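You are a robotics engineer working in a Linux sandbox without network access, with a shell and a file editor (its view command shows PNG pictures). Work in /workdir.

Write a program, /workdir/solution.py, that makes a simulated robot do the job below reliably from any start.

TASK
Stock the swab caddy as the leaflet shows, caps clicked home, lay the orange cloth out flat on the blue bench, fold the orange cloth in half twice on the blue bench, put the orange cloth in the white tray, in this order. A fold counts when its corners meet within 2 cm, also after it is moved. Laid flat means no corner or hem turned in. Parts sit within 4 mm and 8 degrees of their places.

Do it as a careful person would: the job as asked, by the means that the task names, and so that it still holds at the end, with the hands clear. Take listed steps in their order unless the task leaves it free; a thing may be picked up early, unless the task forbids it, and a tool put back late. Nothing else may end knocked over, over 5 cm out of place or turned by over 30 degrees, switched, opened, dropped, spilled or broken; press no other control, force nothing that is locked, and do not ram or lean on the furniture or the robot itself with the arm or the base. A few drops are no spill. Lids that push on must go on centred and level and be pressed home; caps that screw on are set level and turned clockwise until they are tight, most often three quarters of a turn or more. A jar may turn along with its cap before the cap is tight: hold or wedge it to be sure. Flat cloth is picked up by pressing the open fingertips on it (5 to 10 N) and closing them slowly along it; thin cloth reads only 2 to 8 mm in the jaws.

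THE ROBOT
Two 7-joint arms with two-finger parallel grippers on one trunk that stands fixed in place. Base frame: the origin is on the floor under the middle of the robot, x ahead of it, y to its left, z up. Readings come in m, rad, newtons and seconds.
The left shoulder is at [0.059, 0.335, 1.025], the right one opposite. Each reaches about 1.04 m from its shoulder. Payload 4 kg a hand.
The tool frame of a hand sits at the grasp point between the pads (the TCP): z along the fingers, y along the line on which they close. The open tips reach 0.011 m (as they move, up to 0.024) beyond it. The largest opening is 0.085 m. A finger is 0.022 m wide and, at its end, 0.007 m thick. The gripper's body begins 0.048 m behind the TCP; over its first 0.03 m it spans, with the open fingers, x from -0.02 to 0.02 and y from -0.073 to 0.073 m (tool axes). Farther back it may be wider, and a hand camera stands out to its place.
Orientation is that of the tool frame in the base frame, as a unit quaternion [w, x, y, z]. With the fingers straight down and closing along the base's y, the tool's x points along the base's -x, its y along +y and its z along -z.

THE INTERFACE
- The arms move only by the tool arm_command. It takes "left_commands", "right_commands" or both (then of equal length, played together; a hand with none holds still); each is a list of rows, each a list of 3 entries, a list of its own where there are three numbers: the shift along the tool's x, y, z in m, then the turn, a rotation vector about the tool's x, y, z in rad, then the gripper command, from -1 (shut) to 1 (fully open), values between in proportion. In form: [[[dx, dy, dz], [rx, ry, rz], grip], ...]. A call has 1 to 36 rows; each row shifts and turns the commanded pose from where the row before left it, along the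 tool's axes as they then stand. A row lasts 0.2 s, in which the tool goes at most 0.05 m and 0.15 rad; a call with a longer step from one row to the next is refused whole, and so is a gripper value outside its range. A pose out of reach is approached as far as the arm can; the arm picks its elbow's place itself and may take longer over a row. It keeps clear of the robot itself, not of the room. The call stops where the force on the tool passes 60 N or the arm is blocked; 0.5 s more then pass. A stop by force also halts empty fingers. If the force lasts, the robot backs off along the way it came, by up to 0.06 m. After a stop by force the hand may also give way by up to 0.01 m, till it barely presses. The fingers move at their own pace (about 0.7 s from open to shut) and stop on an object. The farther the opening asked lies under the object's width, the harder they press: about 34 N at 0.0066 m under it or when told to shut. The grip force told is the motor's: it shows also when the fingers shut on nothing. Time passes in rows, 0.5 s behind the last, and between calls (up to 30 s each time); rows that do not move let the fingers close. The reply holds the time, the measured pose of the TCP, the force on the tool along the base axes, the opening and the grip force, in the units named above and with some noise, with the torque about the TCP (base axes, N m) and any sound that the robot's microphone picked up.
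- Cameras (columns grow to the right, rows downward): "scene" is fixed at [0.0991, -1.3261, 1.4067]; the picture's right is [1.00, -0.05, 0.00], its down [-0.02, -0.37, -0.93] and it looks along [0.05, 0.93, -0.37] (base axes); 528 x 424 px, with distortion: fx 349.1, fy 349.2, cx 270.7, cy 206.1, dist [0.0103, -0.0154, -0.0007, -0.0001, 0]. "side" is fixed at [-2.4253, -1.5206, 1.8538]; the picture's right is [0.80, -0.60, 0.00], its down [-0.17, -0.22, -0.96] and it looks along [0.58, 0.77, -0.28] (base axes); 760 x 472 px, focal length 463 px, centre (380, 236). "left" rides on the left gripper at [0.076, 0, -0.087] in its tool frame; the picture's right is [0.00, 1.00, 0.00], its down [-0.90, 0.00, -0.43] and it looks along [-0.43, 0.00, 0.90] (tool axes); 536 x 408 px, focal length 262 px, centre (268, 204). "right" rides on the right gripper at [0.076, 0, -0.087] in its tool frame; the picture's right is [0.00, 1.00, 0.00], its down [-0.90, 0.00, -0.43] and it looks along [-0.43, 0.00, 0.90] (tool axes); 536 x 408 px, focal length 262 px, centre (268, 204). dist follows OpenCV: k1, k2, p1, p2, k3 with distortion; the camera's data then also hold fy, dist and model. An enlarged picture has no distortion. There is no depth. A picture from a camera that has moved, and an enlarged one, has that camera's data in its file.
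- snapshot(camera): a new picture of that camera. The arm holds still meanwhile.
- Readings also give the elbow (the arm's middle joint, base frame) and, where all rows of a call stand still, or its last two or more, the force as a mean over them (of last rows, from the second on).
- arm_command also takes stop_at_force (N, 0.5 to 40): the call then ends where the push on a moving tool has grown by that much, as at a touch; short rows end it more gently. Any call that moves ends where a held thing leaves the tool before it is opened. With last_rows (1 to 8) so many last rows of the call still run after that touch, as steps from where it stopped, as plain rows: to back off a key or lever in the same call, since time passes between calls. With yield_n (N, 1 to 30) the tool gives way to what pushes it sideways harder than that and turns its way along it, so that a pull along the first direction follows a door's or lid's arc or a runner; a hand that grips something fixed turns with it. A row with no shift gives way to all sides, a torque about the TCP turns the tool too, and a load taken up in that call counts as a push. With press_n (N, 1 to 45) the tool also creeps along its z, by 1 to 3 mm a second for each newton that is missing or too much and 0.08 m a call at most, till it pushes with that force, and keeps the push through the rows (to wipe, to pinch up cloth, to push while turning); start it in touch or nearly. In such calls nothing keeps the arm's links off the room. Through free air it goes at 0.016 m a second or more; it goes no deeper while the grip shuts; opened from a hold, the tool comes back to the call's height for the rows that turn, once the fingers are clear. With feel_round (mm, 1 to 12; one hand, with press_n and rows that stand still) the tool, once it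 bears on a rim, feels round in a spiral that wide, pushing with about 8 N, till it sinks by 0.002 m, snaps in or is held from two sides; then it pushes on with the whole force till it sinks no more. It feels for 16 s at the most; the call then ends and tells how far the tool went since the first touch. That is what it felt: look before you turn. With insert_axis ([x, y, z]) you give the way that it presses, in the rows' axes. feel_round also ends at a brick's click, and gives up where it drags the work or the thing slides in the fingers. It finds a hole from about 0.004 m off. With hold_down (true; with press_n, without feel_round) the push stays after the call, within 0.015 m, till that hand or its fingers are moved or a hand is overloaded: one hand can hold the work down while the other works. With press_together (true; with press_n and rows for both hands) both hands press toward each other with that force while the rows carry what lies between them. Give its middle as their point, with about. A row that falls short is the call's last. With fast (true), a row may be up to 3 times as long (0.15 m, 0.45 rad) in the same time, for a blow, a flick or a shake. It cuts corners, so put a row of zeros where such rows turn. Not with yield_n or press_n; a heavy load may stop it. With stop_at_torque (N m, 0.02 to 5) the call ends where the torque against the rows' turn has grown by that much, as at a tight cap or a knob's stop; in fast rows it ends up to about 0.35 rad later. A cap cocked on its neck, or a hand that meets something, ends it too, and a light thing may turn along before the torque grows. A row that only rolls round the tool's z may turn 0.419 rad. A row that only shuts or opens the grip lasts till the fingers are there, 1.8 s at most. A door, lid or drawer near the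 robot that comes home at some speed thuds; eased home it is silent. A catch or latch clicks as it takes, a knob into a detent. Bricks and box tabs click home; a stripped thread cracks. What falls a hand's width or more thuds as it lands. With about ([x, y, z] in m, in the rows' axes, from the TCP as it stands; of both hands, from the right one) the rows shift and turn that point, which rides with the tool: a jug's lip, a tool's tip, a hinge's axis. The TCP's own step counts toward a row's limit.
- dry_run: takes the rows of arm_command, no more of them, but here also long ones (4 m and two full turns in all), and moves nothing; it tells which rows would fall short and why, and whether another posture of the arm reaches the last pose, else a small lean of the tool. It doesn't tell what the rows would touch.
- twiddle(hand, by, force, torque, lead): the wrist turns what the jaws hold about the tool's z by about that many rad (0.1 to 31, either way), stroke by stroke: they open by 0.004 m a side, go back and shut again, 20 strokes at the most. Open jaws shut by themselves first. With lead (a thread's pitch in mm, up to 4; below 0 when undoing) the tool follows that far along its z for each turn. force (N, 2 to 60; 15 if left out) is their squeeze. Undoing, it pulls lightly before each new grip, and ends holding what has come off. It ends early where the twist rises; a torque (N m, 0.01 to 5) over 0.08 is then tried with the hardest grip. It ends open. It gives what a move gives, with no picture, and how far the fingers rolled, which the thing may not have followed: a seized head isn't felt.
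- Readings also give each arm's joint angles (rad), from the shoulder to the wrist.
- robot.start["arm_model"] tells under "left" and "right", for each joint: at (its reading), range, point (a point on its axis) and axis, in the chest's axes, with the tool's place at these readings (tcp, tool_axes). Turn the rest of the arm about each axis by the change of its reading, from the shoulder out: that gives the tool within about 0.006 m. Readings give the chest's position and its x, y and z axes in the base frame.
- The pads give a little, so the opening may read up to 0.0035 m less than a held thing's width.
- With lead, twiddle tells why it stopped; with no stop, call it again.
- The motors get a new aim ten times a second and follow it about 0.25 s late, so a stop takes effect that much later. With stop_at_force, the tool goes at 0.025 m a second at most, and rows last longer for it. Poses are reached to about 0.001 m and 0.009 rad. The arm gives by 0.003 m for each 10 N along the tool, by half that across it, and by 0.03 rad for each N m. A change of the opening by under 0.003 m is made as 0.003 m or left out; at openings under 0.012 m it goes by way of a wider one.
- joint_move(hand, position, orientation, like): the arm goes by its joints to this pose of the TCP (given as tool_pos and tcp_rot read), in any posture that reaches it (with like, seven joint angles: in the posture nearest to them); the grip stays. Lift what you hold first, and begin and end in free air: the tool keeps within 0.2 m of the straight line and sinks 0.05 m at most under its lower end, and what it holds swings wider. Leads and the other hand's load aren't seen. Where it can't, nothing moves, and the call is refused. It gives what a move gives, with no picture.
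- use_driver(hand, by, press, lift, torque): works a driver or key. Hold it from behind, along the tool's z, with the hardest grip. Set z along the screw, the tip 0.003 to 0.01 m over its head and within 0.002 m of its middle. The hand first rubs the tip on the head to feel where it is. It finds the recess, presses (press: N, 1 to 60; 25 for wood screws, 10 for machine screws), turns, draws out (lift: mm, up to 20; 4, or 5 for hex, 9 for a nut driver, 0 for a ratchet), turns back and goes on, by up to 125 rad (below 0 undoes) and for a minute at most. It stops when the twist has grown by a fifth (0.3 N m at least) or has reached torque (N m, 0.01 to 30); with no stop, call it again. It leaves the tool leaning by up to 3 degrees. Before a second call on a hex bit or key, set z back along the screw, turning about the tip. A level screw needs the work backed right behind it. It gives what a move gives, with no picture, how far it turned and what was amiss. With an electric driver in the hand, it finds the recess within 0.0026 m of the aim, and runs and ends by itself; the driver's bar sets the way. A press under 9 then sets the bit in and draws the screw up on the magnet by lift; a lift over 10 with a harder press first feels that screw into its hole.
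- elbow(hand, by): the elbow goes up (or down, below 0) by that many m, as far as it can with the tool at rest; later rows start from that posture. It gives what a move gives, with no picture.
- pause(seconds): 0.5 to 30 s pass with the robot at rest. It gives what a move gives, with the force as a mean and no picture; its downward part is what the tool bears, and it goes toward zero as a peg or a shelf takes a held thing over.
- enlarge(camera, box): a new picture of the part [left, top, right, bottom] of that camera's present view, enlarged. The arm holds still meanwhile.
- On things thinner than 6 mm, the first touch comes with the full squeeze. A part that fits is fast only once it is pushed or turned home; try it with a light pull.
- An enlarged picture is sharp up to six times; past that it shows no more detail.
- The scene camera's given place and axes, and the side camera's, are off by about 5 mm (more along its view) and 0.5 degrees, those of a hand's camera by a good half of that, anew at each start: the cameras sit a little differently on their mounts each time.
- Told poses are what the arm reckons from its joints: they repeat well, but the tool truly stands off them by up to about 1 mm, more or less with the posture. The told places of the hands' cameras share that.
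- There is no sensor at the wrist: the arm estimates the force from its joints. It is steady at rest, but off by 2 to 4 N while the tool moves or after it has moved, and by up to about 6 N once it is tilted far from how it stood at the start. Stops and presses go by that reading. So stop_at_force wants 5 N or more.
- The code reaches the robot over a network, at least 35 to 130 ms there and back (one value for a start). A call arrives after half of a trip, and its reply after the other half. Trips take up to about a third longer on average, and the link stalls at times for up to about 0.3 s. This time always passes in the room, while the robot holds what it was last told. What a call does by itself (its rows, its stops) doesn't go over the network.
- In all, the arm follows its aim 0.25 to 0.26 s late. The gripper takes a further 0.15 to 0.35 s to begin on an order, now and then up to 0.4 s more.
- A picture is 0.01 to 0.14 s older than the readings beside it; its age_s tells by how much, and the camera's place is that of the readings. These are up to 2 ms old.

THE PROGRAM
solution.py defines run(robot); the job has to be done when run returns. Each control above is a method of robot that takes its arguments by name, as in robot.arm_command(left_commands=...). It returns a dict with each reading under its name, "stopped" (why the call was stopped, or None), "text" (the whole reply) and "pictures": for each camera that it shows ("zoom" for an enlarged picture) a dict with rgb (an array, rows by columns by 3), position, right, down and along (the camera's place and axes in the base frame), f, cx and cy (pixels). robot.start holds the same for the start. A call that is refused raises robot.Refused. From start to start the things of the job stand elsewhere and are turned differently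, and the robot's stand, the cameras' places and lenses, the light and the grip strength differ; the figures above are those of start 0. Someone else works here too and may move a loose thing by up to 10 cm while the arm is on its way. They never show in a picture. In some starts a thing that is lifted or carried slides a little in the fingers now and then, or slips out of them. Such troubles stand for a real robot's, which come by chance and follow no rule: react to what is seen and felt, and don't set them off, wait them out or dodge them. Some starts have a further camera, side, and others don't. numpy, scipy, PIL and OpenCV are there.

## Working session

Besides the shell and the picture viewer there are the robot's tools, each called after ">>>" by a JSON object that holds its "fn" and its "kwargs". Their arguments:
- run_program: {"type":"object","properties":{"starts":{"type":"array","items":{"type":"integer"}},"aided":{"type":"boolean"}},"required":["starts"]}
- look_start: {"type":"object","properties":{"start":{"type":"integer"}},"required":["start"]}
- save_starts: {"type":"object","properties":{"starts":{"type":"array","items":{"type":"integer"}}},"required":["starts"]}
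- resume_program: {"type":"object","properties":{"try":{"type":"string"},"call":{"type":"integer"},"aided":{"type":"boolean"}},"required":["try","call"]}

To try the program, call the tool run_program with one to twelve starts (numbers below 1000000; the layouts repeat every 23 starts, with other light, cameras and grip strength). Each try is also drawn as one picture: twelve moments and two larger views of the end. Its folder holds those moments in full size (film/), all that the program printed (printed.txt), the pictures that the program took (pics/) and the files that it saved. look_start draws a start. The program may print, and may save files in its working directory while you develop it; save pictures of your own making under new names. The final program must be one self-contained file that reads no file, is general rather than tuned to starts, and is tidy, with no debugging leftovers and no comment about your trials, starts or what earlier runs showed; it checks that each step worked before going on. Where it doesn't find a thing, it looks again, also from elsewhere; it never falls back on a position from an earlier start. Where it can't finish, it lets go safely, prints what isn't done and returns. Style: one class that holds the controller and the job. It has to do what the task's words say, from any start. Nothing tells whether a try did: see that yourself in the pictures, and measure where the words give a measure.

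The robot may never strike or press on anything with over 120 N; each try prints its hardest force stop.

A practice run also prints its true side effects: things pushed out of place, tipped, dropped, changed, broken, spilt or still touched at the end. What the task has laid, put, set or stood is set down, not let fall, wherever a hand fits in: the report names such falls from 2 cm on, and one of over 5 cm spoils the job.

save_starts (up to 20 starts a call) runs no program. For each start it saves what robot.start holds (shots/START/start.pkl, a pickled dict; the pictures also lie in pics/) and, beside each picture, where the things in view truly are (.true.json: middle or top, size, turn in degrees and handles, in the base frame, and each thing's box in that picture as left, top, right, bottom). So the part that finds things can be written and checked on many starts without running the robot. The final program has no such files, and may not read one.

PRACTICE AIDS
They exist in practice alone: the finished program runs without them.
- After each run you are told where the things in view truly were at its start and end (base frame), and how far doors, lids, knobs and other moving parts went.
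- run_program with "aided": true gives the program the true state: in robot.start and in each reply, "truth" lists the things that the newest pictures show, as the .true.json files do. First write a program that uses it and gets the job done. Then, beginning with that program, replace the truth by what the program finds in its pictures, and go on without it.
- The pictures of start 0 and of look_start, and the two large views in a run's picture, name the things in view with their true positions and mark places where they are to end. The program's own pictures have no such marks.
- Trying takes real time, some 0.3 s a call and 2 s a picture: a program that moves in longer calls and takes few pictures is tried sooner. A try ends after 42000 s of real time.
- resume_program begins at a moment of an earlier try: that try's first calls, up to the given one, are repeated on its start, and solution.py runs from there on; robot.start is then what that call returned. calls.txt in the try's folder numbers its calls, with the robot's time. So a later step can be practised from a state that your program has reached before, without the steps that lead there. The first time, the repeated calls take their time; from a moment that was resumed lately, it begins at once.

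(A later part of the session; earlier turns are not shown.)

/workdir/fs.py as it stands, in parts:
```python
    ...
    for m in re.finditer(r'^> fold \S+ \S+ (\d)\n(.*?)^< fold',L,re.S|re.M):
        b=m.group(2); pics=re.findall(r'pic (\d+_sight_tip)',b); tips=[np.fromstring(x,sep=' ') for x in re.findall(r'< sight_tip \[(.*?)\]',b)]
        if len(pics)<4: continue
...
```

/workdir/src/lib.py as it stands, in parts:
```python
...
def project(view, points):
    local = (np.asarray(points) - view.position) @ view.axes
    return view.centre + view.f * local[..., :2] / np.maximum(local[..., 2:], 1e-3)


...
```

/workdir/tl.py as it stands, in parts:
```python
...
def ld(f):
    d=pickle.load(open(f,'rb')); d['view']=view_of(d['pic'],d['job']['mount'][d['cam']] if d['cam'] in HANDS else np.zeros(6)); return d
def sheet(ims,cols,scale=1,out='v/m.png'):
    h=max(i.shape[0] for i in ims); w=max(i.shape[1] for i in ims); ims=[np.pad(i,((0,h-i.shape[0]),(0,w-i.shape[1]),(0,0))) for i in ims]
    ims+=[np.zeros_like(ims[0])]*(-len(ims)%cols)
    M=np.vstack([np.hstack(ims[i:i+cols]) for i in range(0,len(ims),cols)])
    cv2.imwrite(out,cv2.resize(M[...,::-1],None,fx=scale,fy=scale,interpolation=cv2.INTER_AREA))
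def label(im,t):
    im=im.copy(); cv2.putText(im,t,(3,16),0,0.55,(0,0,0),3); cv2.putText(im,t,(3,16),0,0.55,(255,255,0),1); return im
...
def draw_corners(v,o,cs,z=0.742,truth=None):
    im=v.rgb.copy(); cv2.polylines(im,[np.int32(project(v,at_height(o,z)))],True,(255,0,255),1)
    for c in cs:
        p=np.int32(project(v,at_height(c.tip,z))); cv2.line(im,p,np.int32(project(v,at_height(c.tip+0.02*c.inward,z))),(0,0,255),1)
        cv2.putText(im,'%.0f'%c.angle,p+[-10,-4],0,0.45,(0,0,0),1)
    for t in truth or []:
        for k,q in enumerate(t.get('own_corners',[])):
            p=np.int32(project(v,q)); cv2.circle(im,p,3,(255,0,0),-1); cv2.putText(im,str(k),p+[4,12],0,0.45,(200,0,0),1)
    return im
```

```bash
cd /workdir && python3 fs.py 069; awk '/^> fold .* 1$/{p=1} p' runs/069_start15/log.txt | sed -n '/> take_hem/,/^< fold/p' | sed '/^< fold/q' | cut -c1-190; python3 - <<'E'
from tl import *
fs=sorted(glob.glob('runs/069_start15/*.pkl')); i=[k for k,f in enumerate(fs) if 'sight_tip' in f]
ims=[]
for f in fs[i[-5]:i[-1]+2]:
    if 'unmoved' in f: continue
    d=ld(f); im=d['view'].rgb.copy()
    for t in d['truth'] or []:
        for k,q in enumerate(t.get('own_corners',[])):
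            p=np.int32(project(d['view'],q)); cv2.circle(im,p,3,(255,0,0),-1); cv2.putText(im,str(k),p+[4,12],0,0.45,(200,0,0),1)
    ims.append(label(im,f[16:]))
sheet(ims,3,0.9)
E
```

```text
069_start1   0 depth 10.9 held x,z [613  96] [620  91] sight [-2  2] [0 1] low moved [-8  1] [1 1] top-low [0 0 1] [-2  0  2]
069_start1   1 depth 16.4 held x,z [614  98] [615  98] sight [-5 -1] low moved [-1 -1] [0 0] top-low [ 3 -6  0] [1 0 5]
069_start10  0 depth 24.4 held x,z [615 103] [617 101] sight [-3 -1] [-5 -5] low moved [0 1] [2 0] top-low [-15  -4   2] [-10  -3   2]
runs/069_start10 odd [[ 574.  -96.    1.]
 [ 568.  -60.    2.]
 [ 598.   21.    5.]
 [ 618. -100.  100.]]
069_start10  0 depth 24.7 held x,z [616 101] [617 101] sight [-3 -1] [-5 -4] low moved [-1  0] [-2  1] top-low [-3 -3  1] [ 1 -1  1]
069_start10  1 depth 22.7 held x,z [616 101] [618 101] sight [-6 -6] low moved [-1  0] [-1  0] top-low [-2 -1  2] [ 0 -4  4]
069_start12  0 depth 17.7 held x,z [614  98] [612 100] sight [-3 -2] [0 0] low moved [-1  0] [-4  0] top-low [-6 -4  2] [ 1 -2  1]
069_start15  0 depth 21.3 held x,z [619 101] [618 101] sight [1 2] [ 2 -3] low moved [-3  0] [0 0] top-low [1 1 3] [-1  3  1]
069_start15  1 depth 19.9 held x,z [616 104] [618 100] sight [-6 -3] low moved [0 0] [0 0] top-low [-22   6   2] [-22   9   0]
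069_start3   0 depth 12.4 held x,z [611 101] [623  88] sight [-4 -3] [ 1 -5] low moved [-8  2] [-1  0] top-low [-9 -7  3] [ 8 -8  2]
runs/069_start3 odd [[ 618. -132.    2.]
 [ 729.  131.    5.]
 [ 494.  107.    7.]
 [ 497. -181.   -1.]]
069_start3   1 depth 15.6 held x,z [615  97] [618  94] sight [0 0] low moved [-1  0] [ 0 -1] top-low [0 4 6] [4 1 6]
069_start4   0 depth 21.1 held x,z [615 100] [615  99] sight [-3  1] [2 0] low moved [-1  0] [-1  0] top-low [-4 -3  3] [ 3 -2  2]
069_start4   1 depth 18.1 held x,z [626  85] [614 102] sight [-5 -1] low moved [0 0] [-1  0] top-low [-7  4 -2] [-19   6  12]
069_start4   0 depth 17.9 held x,z [614 101] [614 101] sight [-3  2] [-1  0] low moved [-7 -1] [-4  0] top-low [-1 -2  3] [1 0 2]
069_start4   1 depth 18.2 held x,z [615  98] [616  98] sight [-3 -2] low moved [ 0 -1] [-1 -1] top-low [-3  1  3] [-1  2  2]
069_start5   0 depth 17.6 held x,z [613  99] [616  97] sight [-11  -1] [ 1 -4] low moved [0 0] [0 0] top-low [-16  -6   2] [ 1 -7  1]
069_start5   1 depth 17.5 held x,z [615  96] [617  94] sight [ 1 -3] low moved [ 1 -2] [ 0 -2] top-low [-3  6  0] [4 0 6]
069_start6   0 depth 18.4 held x,z [615  97] [616  97] sight [-1  1] [ 2 -2] low moved [-2  0] [0 1] top-low [2 1 2] [0 3 2]
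069_start6   1 depth 16.0 held x,z [612 100] [614  97] sight [-9 -1] low moved [0 0] [0 0] top-low [-9  9  2] [-10  10   2]
069_start6   0 depth 17.4 held x,z [615  96] [615  97] sight [0 2] [ 1 -2] low moved [-5  1] [-1  0] top-low [7 1 1] [2 3 2]
069_start6   1 depth 19.0 held x,z [613 101] [614  99] sight [-8 -1] low moved [-2  0] [-2  0] top-low [-3 10  3] [-5  7  2]
    > take_hem [[ 0.499   0.0462] [ 0.499  -0.0989]] {left:0.011 right:0.011}
      > come_to_edge {left:0.03515 right:-0.08792}
        #243 t471.4 l [0.5565, 0.0355, 0.9607] F[0.9, 1.8, -0.3] op 0.0495 r [0.7379, 0.0385, 0.9604] F[0.6, -0.4, -1.0] op 0.0495  
        > get_ready left True
          #244 t478.4 l [0.4797, 0.3002, 1.0196] F[0.0, 1.2, 0.2] op 0.0495  
        < get_ready None
        > get_ready right True
          #245 t482.2 r [0.4801, -0.3002, 1.0204] F[1.3, -1.2, 0.7] op 0.0495  
        < get_ready None
        #246 t485.1 l [0.4834, 0.0355, 0.9246] F[-1.7, 2.1, 0.6] op 0.0495 r [0.4809, -0.0875, 0.9233] F[0.9, -1.4, -0.2] op 0.0495  
        #247 t487.3 l [0.4687, 0.0349, 0.8173] F[-1.2, 2.9, -0.9] op 0.0495 r [0.4696, -0.0881, 0.8176] F[1.1, 2.2, -0.3] op 0.0495  
      < come_to_edge None
      > sight_tip left [0.499  0.0462]
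        #249 pic 0249_sight_tip
      < sight_tip [0.4926 0.0533]
      > sight_tip right [ 0.499  -0.0989]
        #251 pic 0251_sight_tip
      < sight_tip [ 0.4927 -0.1016]
      > grip_edge {left:0.03515 right:-0.08792}
        #252 t490.6 l [0.4688, 0.0352, 0.817] F[-2.6, 2.6, -1.1] op 0.0495  
        #253 t491.8 l [0.4682, 0.0347, 0.7538] F[-3.4, 2.7, -0.2] op 0.0495 r [0.4675, -0.0881, 0.7541] F[2.1, -0.8, 0.9] op 0.0495  
        #254 t493.6 l [0.5069, 0.0345, 0.7532] F[-1.9, 3.1, -1.9] op 0.0495 r [0.5078, -0.0879, 0.7534] F[0.2, -0.4, 0.4] op 0.0495  
        #255 t495.8 l [0.4933, 0.0342, 0.7574] F[-1.1, 1.6, 1.5] op 0.0026 r [0.4921, -0.0873, 0.7555] F[-0.3, 0.5, 3.3] op 0.0040  
      < grip_edge None
    < take_hem 0.01992
    #256 t497.6 l [0.5205, 0.037, 0.8554] F[-1.7, 1.4, -1.5] op 0.0026 r [0.5213, -0.0864, 0.858] F[0.4, 1.2, 0.4] op 0.0026  
    #257 t498.6 l [0.5206, 0.037, 0.8553] F[-2.6, 0.9, -0.5] op 0.0026  
    #258 t499.8 r [0.5214, -0.0863, 0.8578] F[1.1, 2.0, 0.3] op 0.0026  
    #259 t502.8 l [0.5101, 0.0356, 1.0934] F[-0.5, 0.9, -1.9] op 0.0026 r [0.5109, -0.0872, 1.0936] F[0.8, 1.3, 1.0] op 0.0026  
    #260 t504.5 l [0.4047, 0.0367, 1.0935] F[0.7, 0.8, -0.3] op 0.0026 r [0.4037, -0.0862, 1.0932] F[1.2, -0.4, 1.5] op 0.0026  
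    #261 t508.2 l [0.4031, 0.0363, 0.8648] F[0.1, 0.9, -0.5] op 0.0026 r [0.4019, -0.0861, 0.8639] F[0.3, -0.4, 1.1] op 0.0026  
    #262 t510.0 l [0.5143, 0.0371, 0.8439] F[-1.6, 0.5, -1.8] op 0.0026 r [0.5147, -0.0866, 0.8434] F[-2.4, 0.8, 0.9] op 0.0026  
    #263 t511.9 l [0.6327, 0.0362, 0.8442] F[-1.3, 0.0, 0.1] op 0.0026 r [0.6317, -0.0872, 0.8454] F[-0.5, 1.7, -0.8] op 0.0026  
  < hang (0.1231, 0.01992)
  #264 t514.2 l [0.786, 0.0374, 0.853] F[-1.5, 1.6, -0.1] op 0.0026 r [0.7863, -0.0859, 0.8522] F[2.0, 0.5, -0.8] op 0.0026  
  #265 t515.4 l [0.7349, 0.0363, 0.881] F[-1.8, 0.5, -0.9] op 0.0026 r [0.7347, -0.0868, 0.8811] F[2.2, 0.7, 0.2] op 0.0026  
  #266 t516.9 l [0.6744, 0.0363, 0.8813] F[-1.4, 2.2, -1.5] op 0.0026 r [0.6745, -0.0863, 0.8824] F[2.7, 0.5, -1.3] op 0.0026  
  #267 t518.2 l [0.6158, 0.0364, 0.844] F[-1.3, 2.5, -1.6] op 0.0026 r [0.6157, -0.0863, 0.8432] F[2.7, 0.0, -0.2] op 0.0026  
  > sight_tip left [0.566  0.0475]
    #269 pic 0269_sight_tip
  < sight_tip [0.5722 0.0434]
  > sight_tip right [ 0.566  -0.0975]
    #271 pic 0271_sight_tip
  < sight_tip [ 0.577  -0.1165]
  #272 t521.8 l [0.5992, 0.0259, 0.7996] F[-2.1, 3.5, -1.6] op 0.0026 r [0.6024, -0.0966, 0.8006] F[1.0, 1.6, 0.1] op 0.0026  
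  #273 t523.1 l [0.5779, 0.0252, 0.7722] F[-2.1, 0.6, -1.0] op 0.0026 r [0.5821, -0.098, 0.7709] F[2.1, 2.9, 0.5] op 0.0026  
  > let_go_hem left right
    #274 t525.5 l [0.5844, 0.0255, 0.7813] F[-2.6, 2.0, -2.2] op 0.0383 r [0.5887, -0.0987, 0.7809] F[1.0, -0.3, -1.1] op 0.0389  
    #275 t527.2 l [0.5837, 0.0499, 0.7863] F[-2.7, 1.9, -1.5] op 0.0383 r [0.5897, -0.1226, 0.7856] F[1.1, 1.1, 0.1] op 0.0383  
    #276 t530.5 l [0.5539, 0.0481, 0.9459] F[-1.0, 2.1, -1.3] op 0.0383 r [0.5581, -0.1234, 0.9462] F[0.2, -1.2, -1.1] op 0.0383  
  < let_go_hem None
< fold None
```

View /workdir/v/m.png

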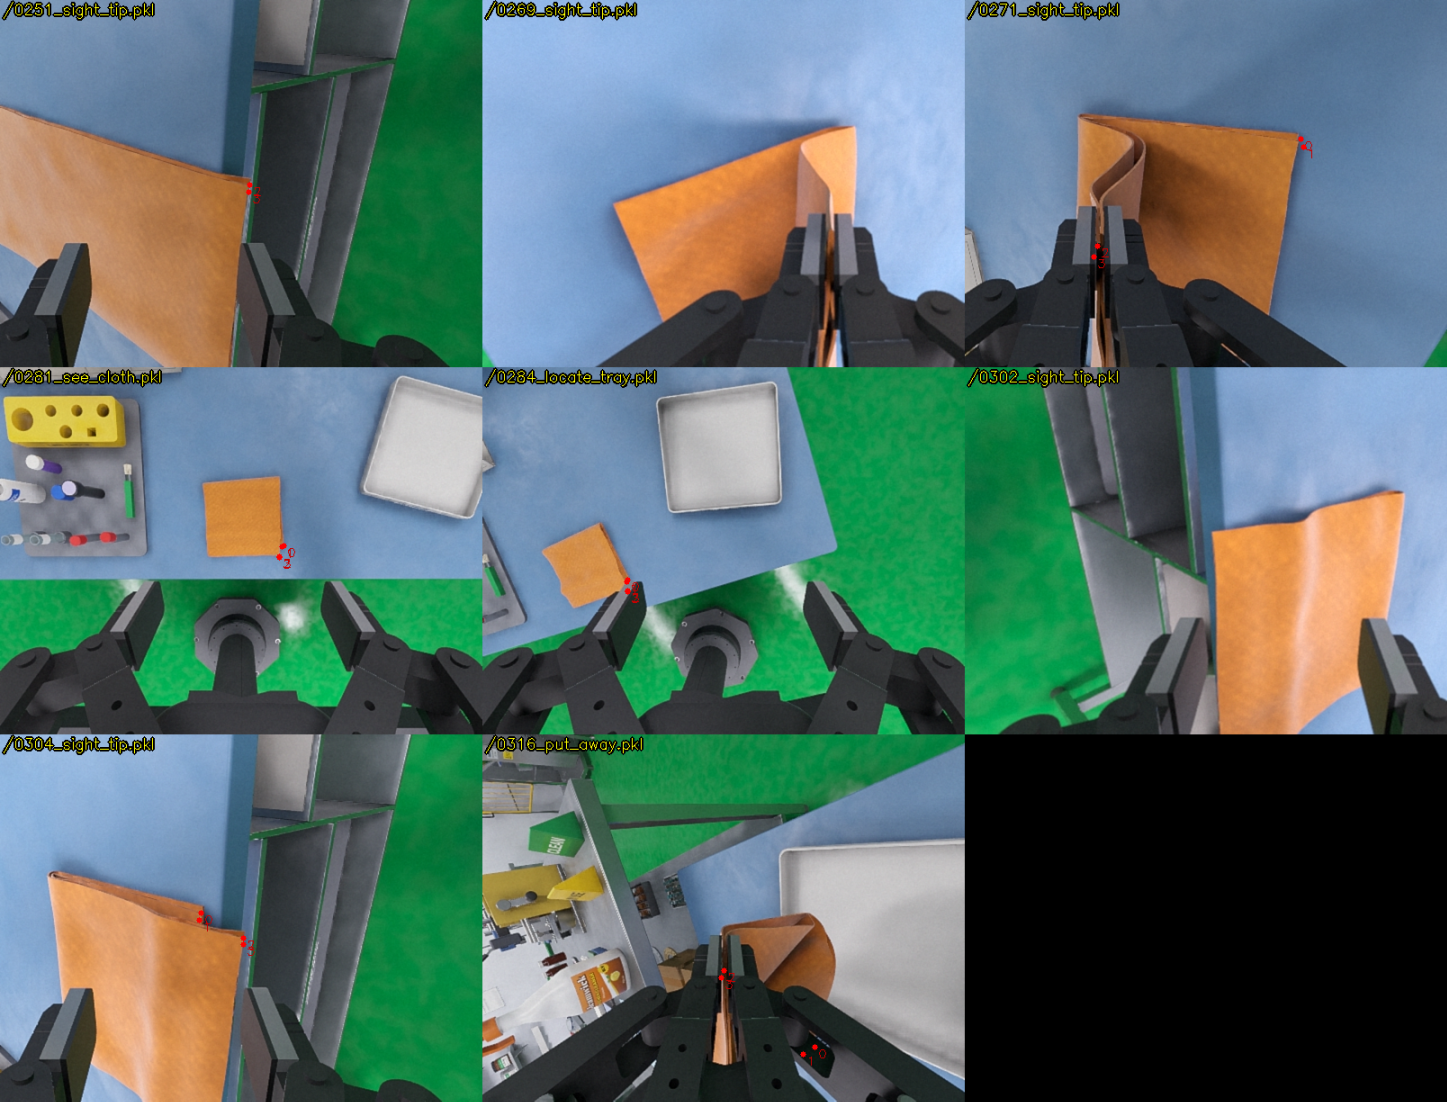

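```bash
cd /workdir && ls && cat build.sh && wc -l src/*.py && ls runs | tail -5
```

```text
__pycache__
base.py
build.sh
cad.py
ed.py
fs.py
kin.py
lg.sh
mont.py
old
pics
pl.py
r.sh
runs
s.sh
sh.py
shots
simik.py
simik2.py
simik3.py
simik4.py
solution.py
src
start0
summ.py
t.py
t1.py
t2.py
t3.py
t4.py
t5.py
t6.py
tl.py
v
x1.py
x1_fold2.py
x2.py
x_cad.py
x_cl.py
x_drop.py
x_fail.py
#!/bin/bash
# build.sh           -> clean solution.py
# build.sh dev [x.py] -> with the logging harness (and an experiment file)
cd /workdir; cat src/[0-9]*.py > src/lib.py
if [ "$1" = dev ]; then cat src/lib.py src/dev.py $2 > solution.py; else cp src/lib.py solution.py; fi
python3 -m py_compile solution.py && wc -l solution.py
   188 src/1_geometry.py
   299 src/2_caddy.py
   162 src/3_cloth.py
   147 src/4_robot.py
   415 src/5_stock.py
   433 src/6_cloth.py
    25 src/9_end.py
    57 src/dev.py
  1669 src/lib.py
  3395 total
069_start4
069_start5
069_start6
069_start7
069_start8
```

```bash
cd /workdir && cat src/6_cloth.py
```

```text
    # ------------------------------------------------------------ seeing the cloth

    def cloth_mask(self, view):
        """The cloth's pixels, without the caddy whose yellow is near its colour."""
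        mask = np.uint8(orange_mask(view.rgb))
        block = from_caddy(self.caddy, grid([-1, 1], [-1, 1]) * np.add(CADDY_HALF, 0.006))
        cv2.fillConvexPoly(mask, cv2.convexHull(np.int32(project(view, np.r_[block, block - CADDY_HEIGHT * UP]))), 0)
        return mask

    def cloth_outline(self, view):
        return outline_of(view, self.cloth_mask(view), self.bench + 0.002)

    def overview(self, hand, y):
        """A picture from high above this part of the bench."""
        self.move(hand, ([0.59, y, self.bench + 0.37], attitude(SIDE[hand] * max(SIDE[hand] * y - 0.1, 0) * 70, 18, 0)))
        return self.look(hand)

    def see_cloth(self):
        """The cloth's outline from above, with the hands clear of it; the tray and the bench are noted on the way."""
        self.opening.update(left=FULL_OPENING, right=FULL_OPENING)
        self.park(*HANDS)
        for hand, y in (("right", -0.03), ("right", -0.35), ("left", 0.3)):
            view = self.overview(hand, y)
            self.note_tray(view)
            self.front = self.front or find_bench_edge(view, self.bench)
            outline = self.cloth_outline(view)
            if outline is not None and area_of(outline) > 0.005 and abs(outline[:, 1].mean() - y) < 0.22:
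                return outline
        raise Unfinished("the cloth was not found")

    def note_tray(self, view):
        tray = find_tray(view, self.bench)
        self.tray = self.tray if tray is None else tray
        return tray is not None

    def sight_corner(self, hand, corner):
        """A corner seen again from close above."""
        outline = self.cloth_outline(self.look(hand, at_height(corner.tip, self.bench), 0.08))
        found = [other for other in ([] if outline is None else find_corners(outline))
                 if length(other.tip - corner.tip) < 0.025 and other.inward @ corner.inward > 0.7]
        if not found:
            raise Setback("the cloth has moved")
        return min(found, key=lambda other: length(other.tip - corner.tip))

    def sight_tip(self, hand, expected):
        """Where the near hem and this hand's side of the cloth meet, seen from close by."""
        outline = self.cloth_outline(self.look(hand, at_height(expected, self.bench), 0.08))
        if outline is not None:
            ahead, inward = ((outline - expected) * [1, -SIDE[hand]])[length(outline - expected) < 0.08].T
            side = inward[ahead > 0.025].min(initial=1.0)
            hem = ahead[inward > side + 0.01].min(initial=1.0)
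            if length([hem, side]) < 0.045:
                return expected + [hem, -SIDE[hand] * side]
        raise Setback("the cloth's corner is not where it should be")

    def unmoved(self, hand, outline):
        """Whether this hand sees the cloth's border where the outline has it."""
        view = self.look(hand)
        seen = np.where(above_fingers(view), self.cloth_mask(view), np.nan)
        inward = 0.012 * turned(unit(np.roll(outline, -5, 0) - np.roll(outline, 5, 0)), 90)
        steps = np.subtract(*[sample(view, seen, at_height(outline + way, self.bench)) for way in (inward, -inward)])
        return np.nansum(steps) >= 0.5 * np.isfinite(steps).sum()

    def beyond_tray(self, points):
        """How far each point lies outside the tray's rim; below zero within it."""
        return np.ones(len(points)) if self.tray is None else (np.abs(to_caddy(self.tray, points)) - TRAY_HALF).max(1)

    def is_free(self, points):
        """Whether a fingertip at these points is clear of the tray and of the caddy's board."""
        beside_board = (np.abs(to_caddy(self.caddy, points) - BOARD_MIDDLE) - BOARD_HALF).max(1)
        return min(self.beyond_tray(points).min(), beside_board.min()) > 0.015

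    def lane(self, points=None):
        """The y at which a shape, by default the flat cloth, has most room between the caddy's board and the tray."""
        square = grid(*[np.linspace(-1, 1, 21)] * 2)
        square = square[np.abs(square).max(1) == 1]
        points = CLOTH_SIDE / 2 * square + [self.front + CLOTH_SIDE / 2, 0] if points is None else points

        def gaps(border):
            return (border[:, None, 1] - points[:, 1])[np.abs(border[:, None, 0] - points[:, 0]) < 0.015]

        most = gaps(from_caddy(self.caddy, BOARD_MIDDLE + square * BOARD_HALF)).min(initial=0.1)
        least = -1.0 if self.tray is None else gaps(from_caddy(self.tray, square * TRAY_HALF)).max(initial=-1.0)
        return max((most + least) / 2, min(most - 0.015, -0.025))

    # ------------------------------------------------------------ taking hold of the cloth

    def has_cloth(self, hand):
        return self.opening[hand] == 0 and 0.0007 < self.state[hand + "_opening"] < 0.016

    def fingertips(self, hand):
        position, angles = self.pose(hand)
        return position + fingertip_depth(0.0) * rotation_of(angles).apply(UP)

    def jaw(self, hand, spot, height, lean=0.0, way=0.0):
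        """The pose with the shut fingertips over a spot, the pads facing this way and the fingers leaning along it."""
        angles = attitude(way + SIDE[hand] * 90, lean, way)
        return within_reach(hand, *fingertips_at(at_height(spot, self.bench + height), angles))

    def abreast(self, x, y, height, chord, lean=0.0, way=0.0):
        """Poses for both hands side by side, their fingertips a chord apart about this point."""
        return {hand: self.jaw(hand, [x, y] + SIDE[hand] * chord / 2 * heading(way + 90), height, lean, way)
                for hand in HANDS}

    def pinch(self, spot):
        """Presses the open fingertips on the cloth here, shuts them slowly along it and lifts it a little."""
        hand = HANDS[int(spot[1] < self.lane())]
        self.park(*HANDS)
        self.opening[hand] = PINCH_OPENING
        self.reach(*[{hand: self.jaw(hand, spot, height)} for height in (0.2, 0.08)])
        self.feel(hand, *self.jaw(hand, spot, -0.005))
        rows = [self.row(hand)] * 2
        for self.opening[hand] in np.linspace(PINCH_OPENING, 0.0, 10)[1:]:
            rows.append(self.row(hand))
        self.play({hand: rows + [self.row(hand)] * 2}, press_n=7)
        self.lift(hand)

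    def drag(self, *stages):
        """Presses the shut fingertips on the cloth at the first stage's places and draws it through the others."""
        def over(stage, height):
            return {hand: self.jaw(hand, spot, height, 0, way) for hand, (spot, way) in stage.items()}

        hands = list(stages[0])
        self.move_both(over(stages[0], 0.006), step=0.012)
        self.play({hand: [self.row(hand)] * 5 for hand in hands}, press_n=6)
        height = np.mean([self.fingertips(hand)[2] for hand in hands]) - self.bench
        self.move_both(*[over(stage, height) for stage in stages[1:]], step=0.015, press_n=6)
        self.lift(*hands)

    def drag_corner(self, hand, corner):
        """Drags a corner under a fingertip till it juts over the bench's edge."""
        turn = -bearing(corner.inward)
        self.park(hand)
        self.opening[hand] = 0.0
        self.reach(*[{hand: self.jaw(hand, corner.tip + CORNER_HOLD * corner.inward, height, 0, -turn / 2)}
                     for height in (0.14, 0.07)])
        corner = self.sight_corner(hand, corner)
        spots = np.linspace(corner.tip + CORNER_HOLD * corner.inward, [self.front + 0.012, self.lane()], 11)
        self.drag(*[{hand: (spot, turn * (min(count / 8, 1) - 0.5))} for count, spot in enumerate(spots)])

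    def slide(self, outline, hem, folds, past_edge):
        """Slides the cloth under two fingertips till this hem is the near one, so far past the edge; gives its ends."""
        turn, middle = np.clip(-hem.way, -95, 95), centre_of(outline)
        spot, now, chord = middle, -turn / 2, 0.18
        if folds:
            crease = side_facing(find_sides(outline), hem.way - 90 * folds)
            spot, now, chord = crease.ends.mean(0) + 0.01 * heading(crease.way), crease.way % 360 - 180, 0.24 - 0.06 * folds
        elif abs(turn) < 55:
            spot, now, chord = hem.ends.mean(0) + 0.055 * heading(hem.way), hem.way, max(hem.length - 0.09, 0.12)
        goal = self.front + past_edge + (middle - hem.ends.mean(0)) @ heading(hem.way)
        stages = []
        for x, angle in np.linspace([middle[0], 0], [goal, turn], 2 + int(abs(turn) / 10)):
            y = self.lane(turned(outline[::4] - middle, angle) + [x, 0]) if stages else middle[1]
            between = [x, y] + turned(spot - middle, angle)
            stages.append({hand: (between + SIDE[hand] * chord / 2 * heading(now + angle + 90), now + angle) for hand in HANDS})
        self.park("right")
        self.opening.update(left=0.0, right=0.0)
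        self.reach(*[self.abreast(*spot, height, chord, 0, now) for height in (0.14, 0.03)])
        if not all(self.unmoved(hand, outline) for hand in HANDS):
            raise Setback("the cloth has moved")
        self.drag(*stages)
        return [x, y] + turned(hem.ends - middle, turn)

    def square_up(self, outline, way, folds):
        """Slides the cloth till the hem that faces this way lies along the bench's edge; gives the outline and hem."""
        for _ in range(6):
            hem = side_facing(find_sides(outline), way)
            if abs(hem.way) < 15 and hem.ends[:, 0].min() > self.front + 0.006:
                return outline, hem
            left, right = self.slide(outline, hem, folds, MARGIN)
            outline, way = self.see_cloth(), bearing(turned(right - left, 90))
        raise Setback("the cloth did not come to the bench's edge")

    def present(self, outline, way, folds):
        """Slides the cloth till the hem that faces this way juts over the bench's edge; gives that hem's ends."""
        return self.slide(*self.square_up(outline, way, folds), folds, -OVERHANG)

    def grip_edge(self, ys):
        """Takes the jutting hem by its faces at each hand's y, the lower finger rising along the bench's edge."""
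        x, ahead = self.front - 0.003, heading(EDGE_LEAN)[0] / 2
        self.reach({hand: self.jaw(hand, [x - 0.025, y], 0.0, EDGE_LEAN) for hand, y in ys.items()})
        self.move_both({hand: self.jaw(hand, [x + ahead * EDGE_OPENING, y], 0.0, EDGE_LEAN) for hand, y in ys.items()},
                       step=0.015)
        rows = {hand: [] for hand in ys}
        for hand in ys:
            back = rotation_of(self.pose(hand)[1]).inv().apply([-ahead * EDGE_OPENING / 5, 0.0, 0.0002])
            for self.opening[hand] in np.linspace(EDGE_OPENING, 0.0, 6)[1:]:
                rows[hand].append(self.row(hand, back))
        self.play({hand: rows[hand] + [self.row(hand)] * 3 for hand in ys})
        if not all(self.has_cloth(hand) for hand in ys):
            self.let_go_hem(*ys)
            raise Setback("the cloth was not gripped")

    def come_to_edge(self, ys):
        """Brings the open fingers to just above the bench's edge at each hand's y."""
        self.opening.update(left=EDGE_OPENING, right=EDGE_OPENING)
        self.park(*HANDS)
        self.reach(*[{hand: self.jaw(hand, [self.front - 0.03, y], height, lean) for hand, y in ys.items()}
                     for height, lean in ((0.16, 10), (0.06, EDGE_LEAN - 10))])

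    def take_hem(self, ends, insets):
        """Takes the jutting hem so far in from each hand's end; gives how deep it lies between the fingers."""
        ends = {hand: end for hand, end in zip(HANDS, ends) if hand in insets}
        ys = {hand: end[1] - SIDE[hand] * insets[hand] for hand, end in ends.items()}
        self.come_to_edge(ys)
        tips = np.array([self.sight_tip(hand, end) for hand, end in ends.items() if len(ends) == 1 or insets[hand] < 0.04])
        if gaps_to(np.array(list(ends.values())), tips).max() > 0.025:
            raise Setback("the cloth has moved")
        self.grip_edge(ys)
        return np.mean([self.fingertips(hand)[0] for hand in ys]) - tips[:, 0].mean()

    def hang(self, ends, insets):
        """Lifts the cloth by its jutting hem and combs it; gives how far apart the fingertips are and how deep in."""
        chord, depth = ends[0, 1] - ends[1, 1] - sum(insets.values()), self.take_hem(ends, insets)
        aside = (insets["right"] - insets["left"]) / 2
        self.draw(chord, (0.02, 0.1, 40), (0.0, 0.33, 15), (-0.11, 0.33, 5), *COMB, aside=aside)
        return chord, depth

    # ------------------------------------------------------------ letting go of the cloth

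    def lift(self, *hands):
        self.move_both({hand: within_reach(hand, self.pose(hand)[0] + 0.06 * UP, self.pose(hand)[1]) for hand in hands},
                       step=0.015)

    def release(self, *hands):
        """Opens the fingers and lifts them off the cloth."""
        self.set_opening(hands, EDGE_OPENING)
        self.lift(*hands)

    def let_go_hem(self, *hands, aside=0.0):
        """Opens the leaning fingers by raising the upper one, and draws them off the hem: so far outward, then back."""
        rows = {hand: [] for hand in hands}
        for hand in hands:
            rise = [0.0, 0.003 * np.sign(rotation_of(self.pose(hand)[1]).apply([0.0, 1.0, 0.0])[2]), 0.0]
            for count, self.opening[hand] in enumerate(np.linspace(0.014, 0.038, 5)):
                rows[hand] += [self.row(hand, rise)] if count else [self.row(hand)] * 3
        self.play(rows)
        poses = {hand: self.pose(hand) for hand in hands}
        stages = [{}, {}, {}, {}]
        for hand, (position, angles) in poses.items():
            outward, _, along = rotation_of(angles).apply(np.eye(3))
            beside = position + aside * (outward + UP / 5)
            stages[0][hand] = (position + beside) / 2 + aside / 10 * UP, angles
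            stages[1][hand] = beside, angles
            stages[2][hand] = beside - 0.035 * along, angles
            stages[3][hand] = within_reach(hand, beside + at_height(-0.03 * unit(along[:2]), 0.16), angles * [1, 0.2, 0.2])
        if aside:
            self.move_both(*stages[:2], step=0.006)
        self.move_both(*stages[2:], step=0.02)

    def put_down(self):
        """Hangs whatever the hands hold of the cloth, combs it and lays it down with its lowest part nearest."""
        holding = [hand for hand in HANDS if self.has_cloth(hand)]
        if not holding:
            return
        self.park(*[hand for hand in HANDS if hand not in holding])
        chord = length(self.fingertips(holding[0]) - self.fingertips(holding[-1]))
        drop = 0.44 - 0.4 * chord
        for hand in holding:
            self.splay(hand)
        for x, height, lean in ((0.05, drop, 10), (-0.11, drop, 5), *COMB, (drop - 0.06, 0.04, 20)):
            poses = self.abreast(self.front + x, self.lane(), height, chord, lean)
            self.move_both({hand: poses[hand] for hand in holding}, step=0.02)
        self.release(*holding)
        self.lead = 0.0

    # ------------------------------------------------------------ laying the cloth flat

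    def draw(self, chord, *points, aside=0.0):
        """Carries the held hem level along the lane, through points given by way past the edge, height and lean."""
        self.reach(*[self.abreast(self.front + x, self.lane() + aside, height, chord, lean) for x, height, lean in points],
                   step=0.02)

    def shake_out(self, outline):
        """Pinches the top layer near a corner and lifts the cloth by it, so that its folds fall open."""
        spots = [corner.tip + 0.05 * corner.inward for corner in find_corners(outline)]
        self.pinch(min((spot for spot in spots if self.is_free(spot[None])), key=sum, default=centre_of(outline)))
        self.put_down()

    def open_up(self, outline):
        """Lifts the heap by a corner and draws it up over the bench's edge, so that its lowest corner lies clear."""
        hand = "right"
        corners = [corner for corner in find_corners(outline) if abs(bearing(corner.inward)) < 140
                   and self.is_free(np.linspace(corner.tip + CORNER_HOLD * corner.inward, [self.front, self.lane()], 12))]
        if not corners:
            return self.shake_out(outline)
        self.drag_corner(hand, min(corners, key=lambda corner: corner.angle + abs(bearing(corner.inward)) / 6))
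        outline = self.see_cloth()
        x, y = outline[outline[:, 0] < outline[:, 0].min() + 0.015].mean(0)
        if x > self.front - 0.003:
            raise Setback("the corner does not jut over the edge")
        self.come_to_edge({hand: y})
        self.grip_edge({hand: y})
        self.reach({hand: self.jaw(hand, [self.front + 0.03, y], 0.1, 40)}, step=0.02)
        self.put_down()

    def lay_flat(self, outline):
        """One round of laying the cloth out: by its best hem if it lies mostly open, else by a corner."""
        hidden = max(0.9 - area_of(outline) / CLOTH_SIDE ** 2, 0.02)
        hem = min((side for side in find_sides(outline) if side.length > 0.17),
                  key=lambda side: side.flaw + hidden * abs(side.way - self.lead) / 200, default=None)
        if hidden > 0.35 or hem is None or not self.is_free(np.linspace(hem.ends, centre_of(outline), 8)[2:].reshape(-1, 2)):
            return self.open_up(outline)
        sure, unsure = HANDS if hem.ends[0, 0] < hem.ends[1, 0] else HANDS[::-1]
        ends = self.present(outline, hem.way, 0)
        span = ends[0, 1] - ends[1, 1]
        insets = dict.fromkeys(HANDS, FINGER_HALF)
        if span < CLOTH_SIDE - 0.02:
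            insets = {sure: 0.016, unsure: min(CLOTH_SIDE - span + FINGER_HALF, span - 0.14)}
        chord, _ = self.hang(ends, insets)
        self.draw(chord, (0.3, 0.05, 10), (0.33, 0.02, 10), aside=(insets["right"] - insets["left"]) / 2)
        self.release(*HANDS)
        self.lead = 90 * np.sign(insets["left"] - insets["right"])

    def hold_down(self, hand):
        self.play({hand: [self.row(hand)] * 8}, press_n=9, hold_down=True)

    def smooth(self, outline):
        """Strokes each curled corner outward and presses it flat, while the other hand holds the cloth down."""
        def over(hand, inset, height):
            inward = unit(corners.mean(0) - tips[hand])
            return {hand: self.jaw(hand, tips[hand] + inset * inward, height, 30, bearing(inward * np.sign(inward[0])))}

        outline, _ = self.square_up(outline, 0, 0)
        corners = fit_corners(outline)
        self.opening.update(left=0.0, right=0.0)
        self.park("right")
        for index in curled_corners(outline):
            hand, holder = HANDS[::-1] if index in (1, 2) else HANDS
            tips = {hand: corners[index], holder: corners[index - 2]}
            self.reach({**over(hand, 0.07, 0.12), **over(holder, 0.07, 0.12)})
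            if not any(self.unmoved(each, outline) for each in HANDS):
                raise Setback("the cloth has moved")
            self.reach({**over(hand, 0.07, 0.03), **over(holder, 0.07, 0.03)})
            self.move_both(over(holder, 0.07, 0.007), step=0.015)
            self.hold_down(holder)
            self.move_both(over(hand, 0.07, 0.022), over(hand, 0.022, 0.011), step=0.008)
            self.hold_down(hand)
            self.lift(*HANDS)

    # ------------------------------------------------------------ folding the cloth and putting it away

    def fold(self, outline, folds):
        """Folds the cloth in half: trails the far hem onto the bench and brings the held one back on top of it."""
        sides = [side for side in find_sides(outline) if not folds or side.length < 0.2]
        ends = self.present(outline, side_facing(sides, -45 * folds).way, folds)
        chord, depth = self.hang(ends, dict.fromkeys(HANDS, FINGER_HALF))
        self.draw(chord, (0.28, 0.09, 25), (0.23, 0.12, 25), (0.17, 0.12, 30), (0.115, 0.085, 40))
        ends = [self.sight_tip(hand, np.array([self.front + 0.05, self.lane() + SIDE[hand] * (chord / 2 + FINGER_HALF)]))
                for hand in HANDS]
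        way = bearing(ends[0] - ends[1]) - 90
        goal = np.mean(ends, 0) + (depth + 0.005 * folds) * heading(way)
        self.reach(self.abreast(*goal + 0.02 * heading(way), 0.045, chord, 50, way),
                   self.abreast(*goal, 0.014 + 0.003 * folds, chord, EDGE_LEAN, way), step=0.012)
        self.let_go_hem(*HANDS, aside=0.024)

    def over_tray(self, chord, along, height, lean):
        """Poses for both hands over the tray, the left one turned and leaned toward it to lengthen its reach."""
        way = (self.tray[3] + 50) % 90 - 50
        way -= np.clip(way + 25, -8, 8)
        twist = np.clip(-42 - way, -35, 0)
        left, right = (self.tray[:2] + turned([along, y], way) for y in (chord / 2 + 0.0003 * twist, -chord / 2))
        return {"left": self.jaw("left", left, height + 0.004, 1.25 * lean, way + twist),
                "right": self.jaw("right", right, height, lean, way)}

    def way_into_tray(self, chord):
        """The stages that lay the held cloth into the tray, as near to its middle as the left arm reaches."""
        for short in np.arange(0.0, 0.045, 0.005):
            stages = [self.over_tray(chord, *point) for point in LAY_IN - [short, 0, 0]]
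            if all(overreach("left", *stage["left"]) < -0.005 for stage in stages):
                break
        return stages

    def put_away(self, outline):
        """Takes the folded cloth by two corners and lays it flat into the tray, its far side first."""
        self.locate_tray()
        ends = self.present(outline, 0, 2)
        insets = {"left": FINGER_HALF, "right": 0.016}
        chord = ends[0, 1] - ends[1, 1] - sum(insets.values())
        self.take_hem(ends, insets)
        self.draw(chord, (0.03, 0.1, 45), (0.08, 0.2, 45))
        self.reach(self.way_into_tray(chord)[0], step=0.025)
        self.note_tray(self.look("right"))
        self.reach(*self.way_into_tray(chord), step=0.015)
        self.let_go_hem(*HANDS)

    def centre_in_tray(self, outline):
        """Slides the folded cloth under a fingertip off the tray's wall and into its middle."""
        start = centre_of(outline)
        ahead = 0.035 * unit(self.tray[:2] - start)
        self.park("right")
        self.opening["right"] = 0.0
        self.reach(*[{"right": self.jaw("right", start + ahead, height)} for height in (0.14, 0.04)])
        self.drag(*[{"right": (spot + ahead, 0)} for spot in (start, self.tray[:2])])

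    def locate_tray(self):
        """Looks at the tray from above, and along the bench for it if it is not there."""
        for y in ([] if self.tray is None else [self.tray[1]]) + [-0.35, -0.6, -0.1]:
            if self.note_tray(self.overview("right", y)):
                return
        raise Unfinished("the tray was not found")

    def do_cloth(self):
        """Looks at the cloth before each step and goes on from the last state that it is seen to have reached."""
        folds, smoothed, centred, area = 0, False, False, 0.0
        for _ in range(24):
            outline = self.see_cloth()
            beyond = self.beyond_tray(outline)
            in_tray = folds == 2 and is_packet(outline) and beyond.mean() < -0.01
            if in_tray and beyond.max() < (0.005 if centred else -0.008):
                return
            reached = [count for count in range(folds + 1) if has_shape(outline, count) and beyond.min() > -0.005]
            stuck, area = area_of(outline) < min(area + 0.003, 0.6 * CLOTH_SIDE ** 2), area_of(outline)
            self.steps_done = 2 + min(reached, default=-1)
            try:
                if in_tray and not centred:
                    self.centre_in_tray(outline)
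                    centred = True
                elif not smoothed and has_shape(outline, 0, 0.025) and len(curled_corners(outline)):
                    self.smooth(outline)
                    smoothed = True
                elif not reached:
                    folds, smoothed, centred, area = 0, False, False, area * (not stuck)
                    (self.shake_out if stuck else self.lay_flat)(outline)
                elif reached[0] < 2:
                    folds = reached[0] + 1
                    self.fold(outline, reached[0])
                else:
                    self.put_away(outline)
            except Setback:
                self.put_down()
        raise Unfinished("the cloth is not folded in the tray")
```

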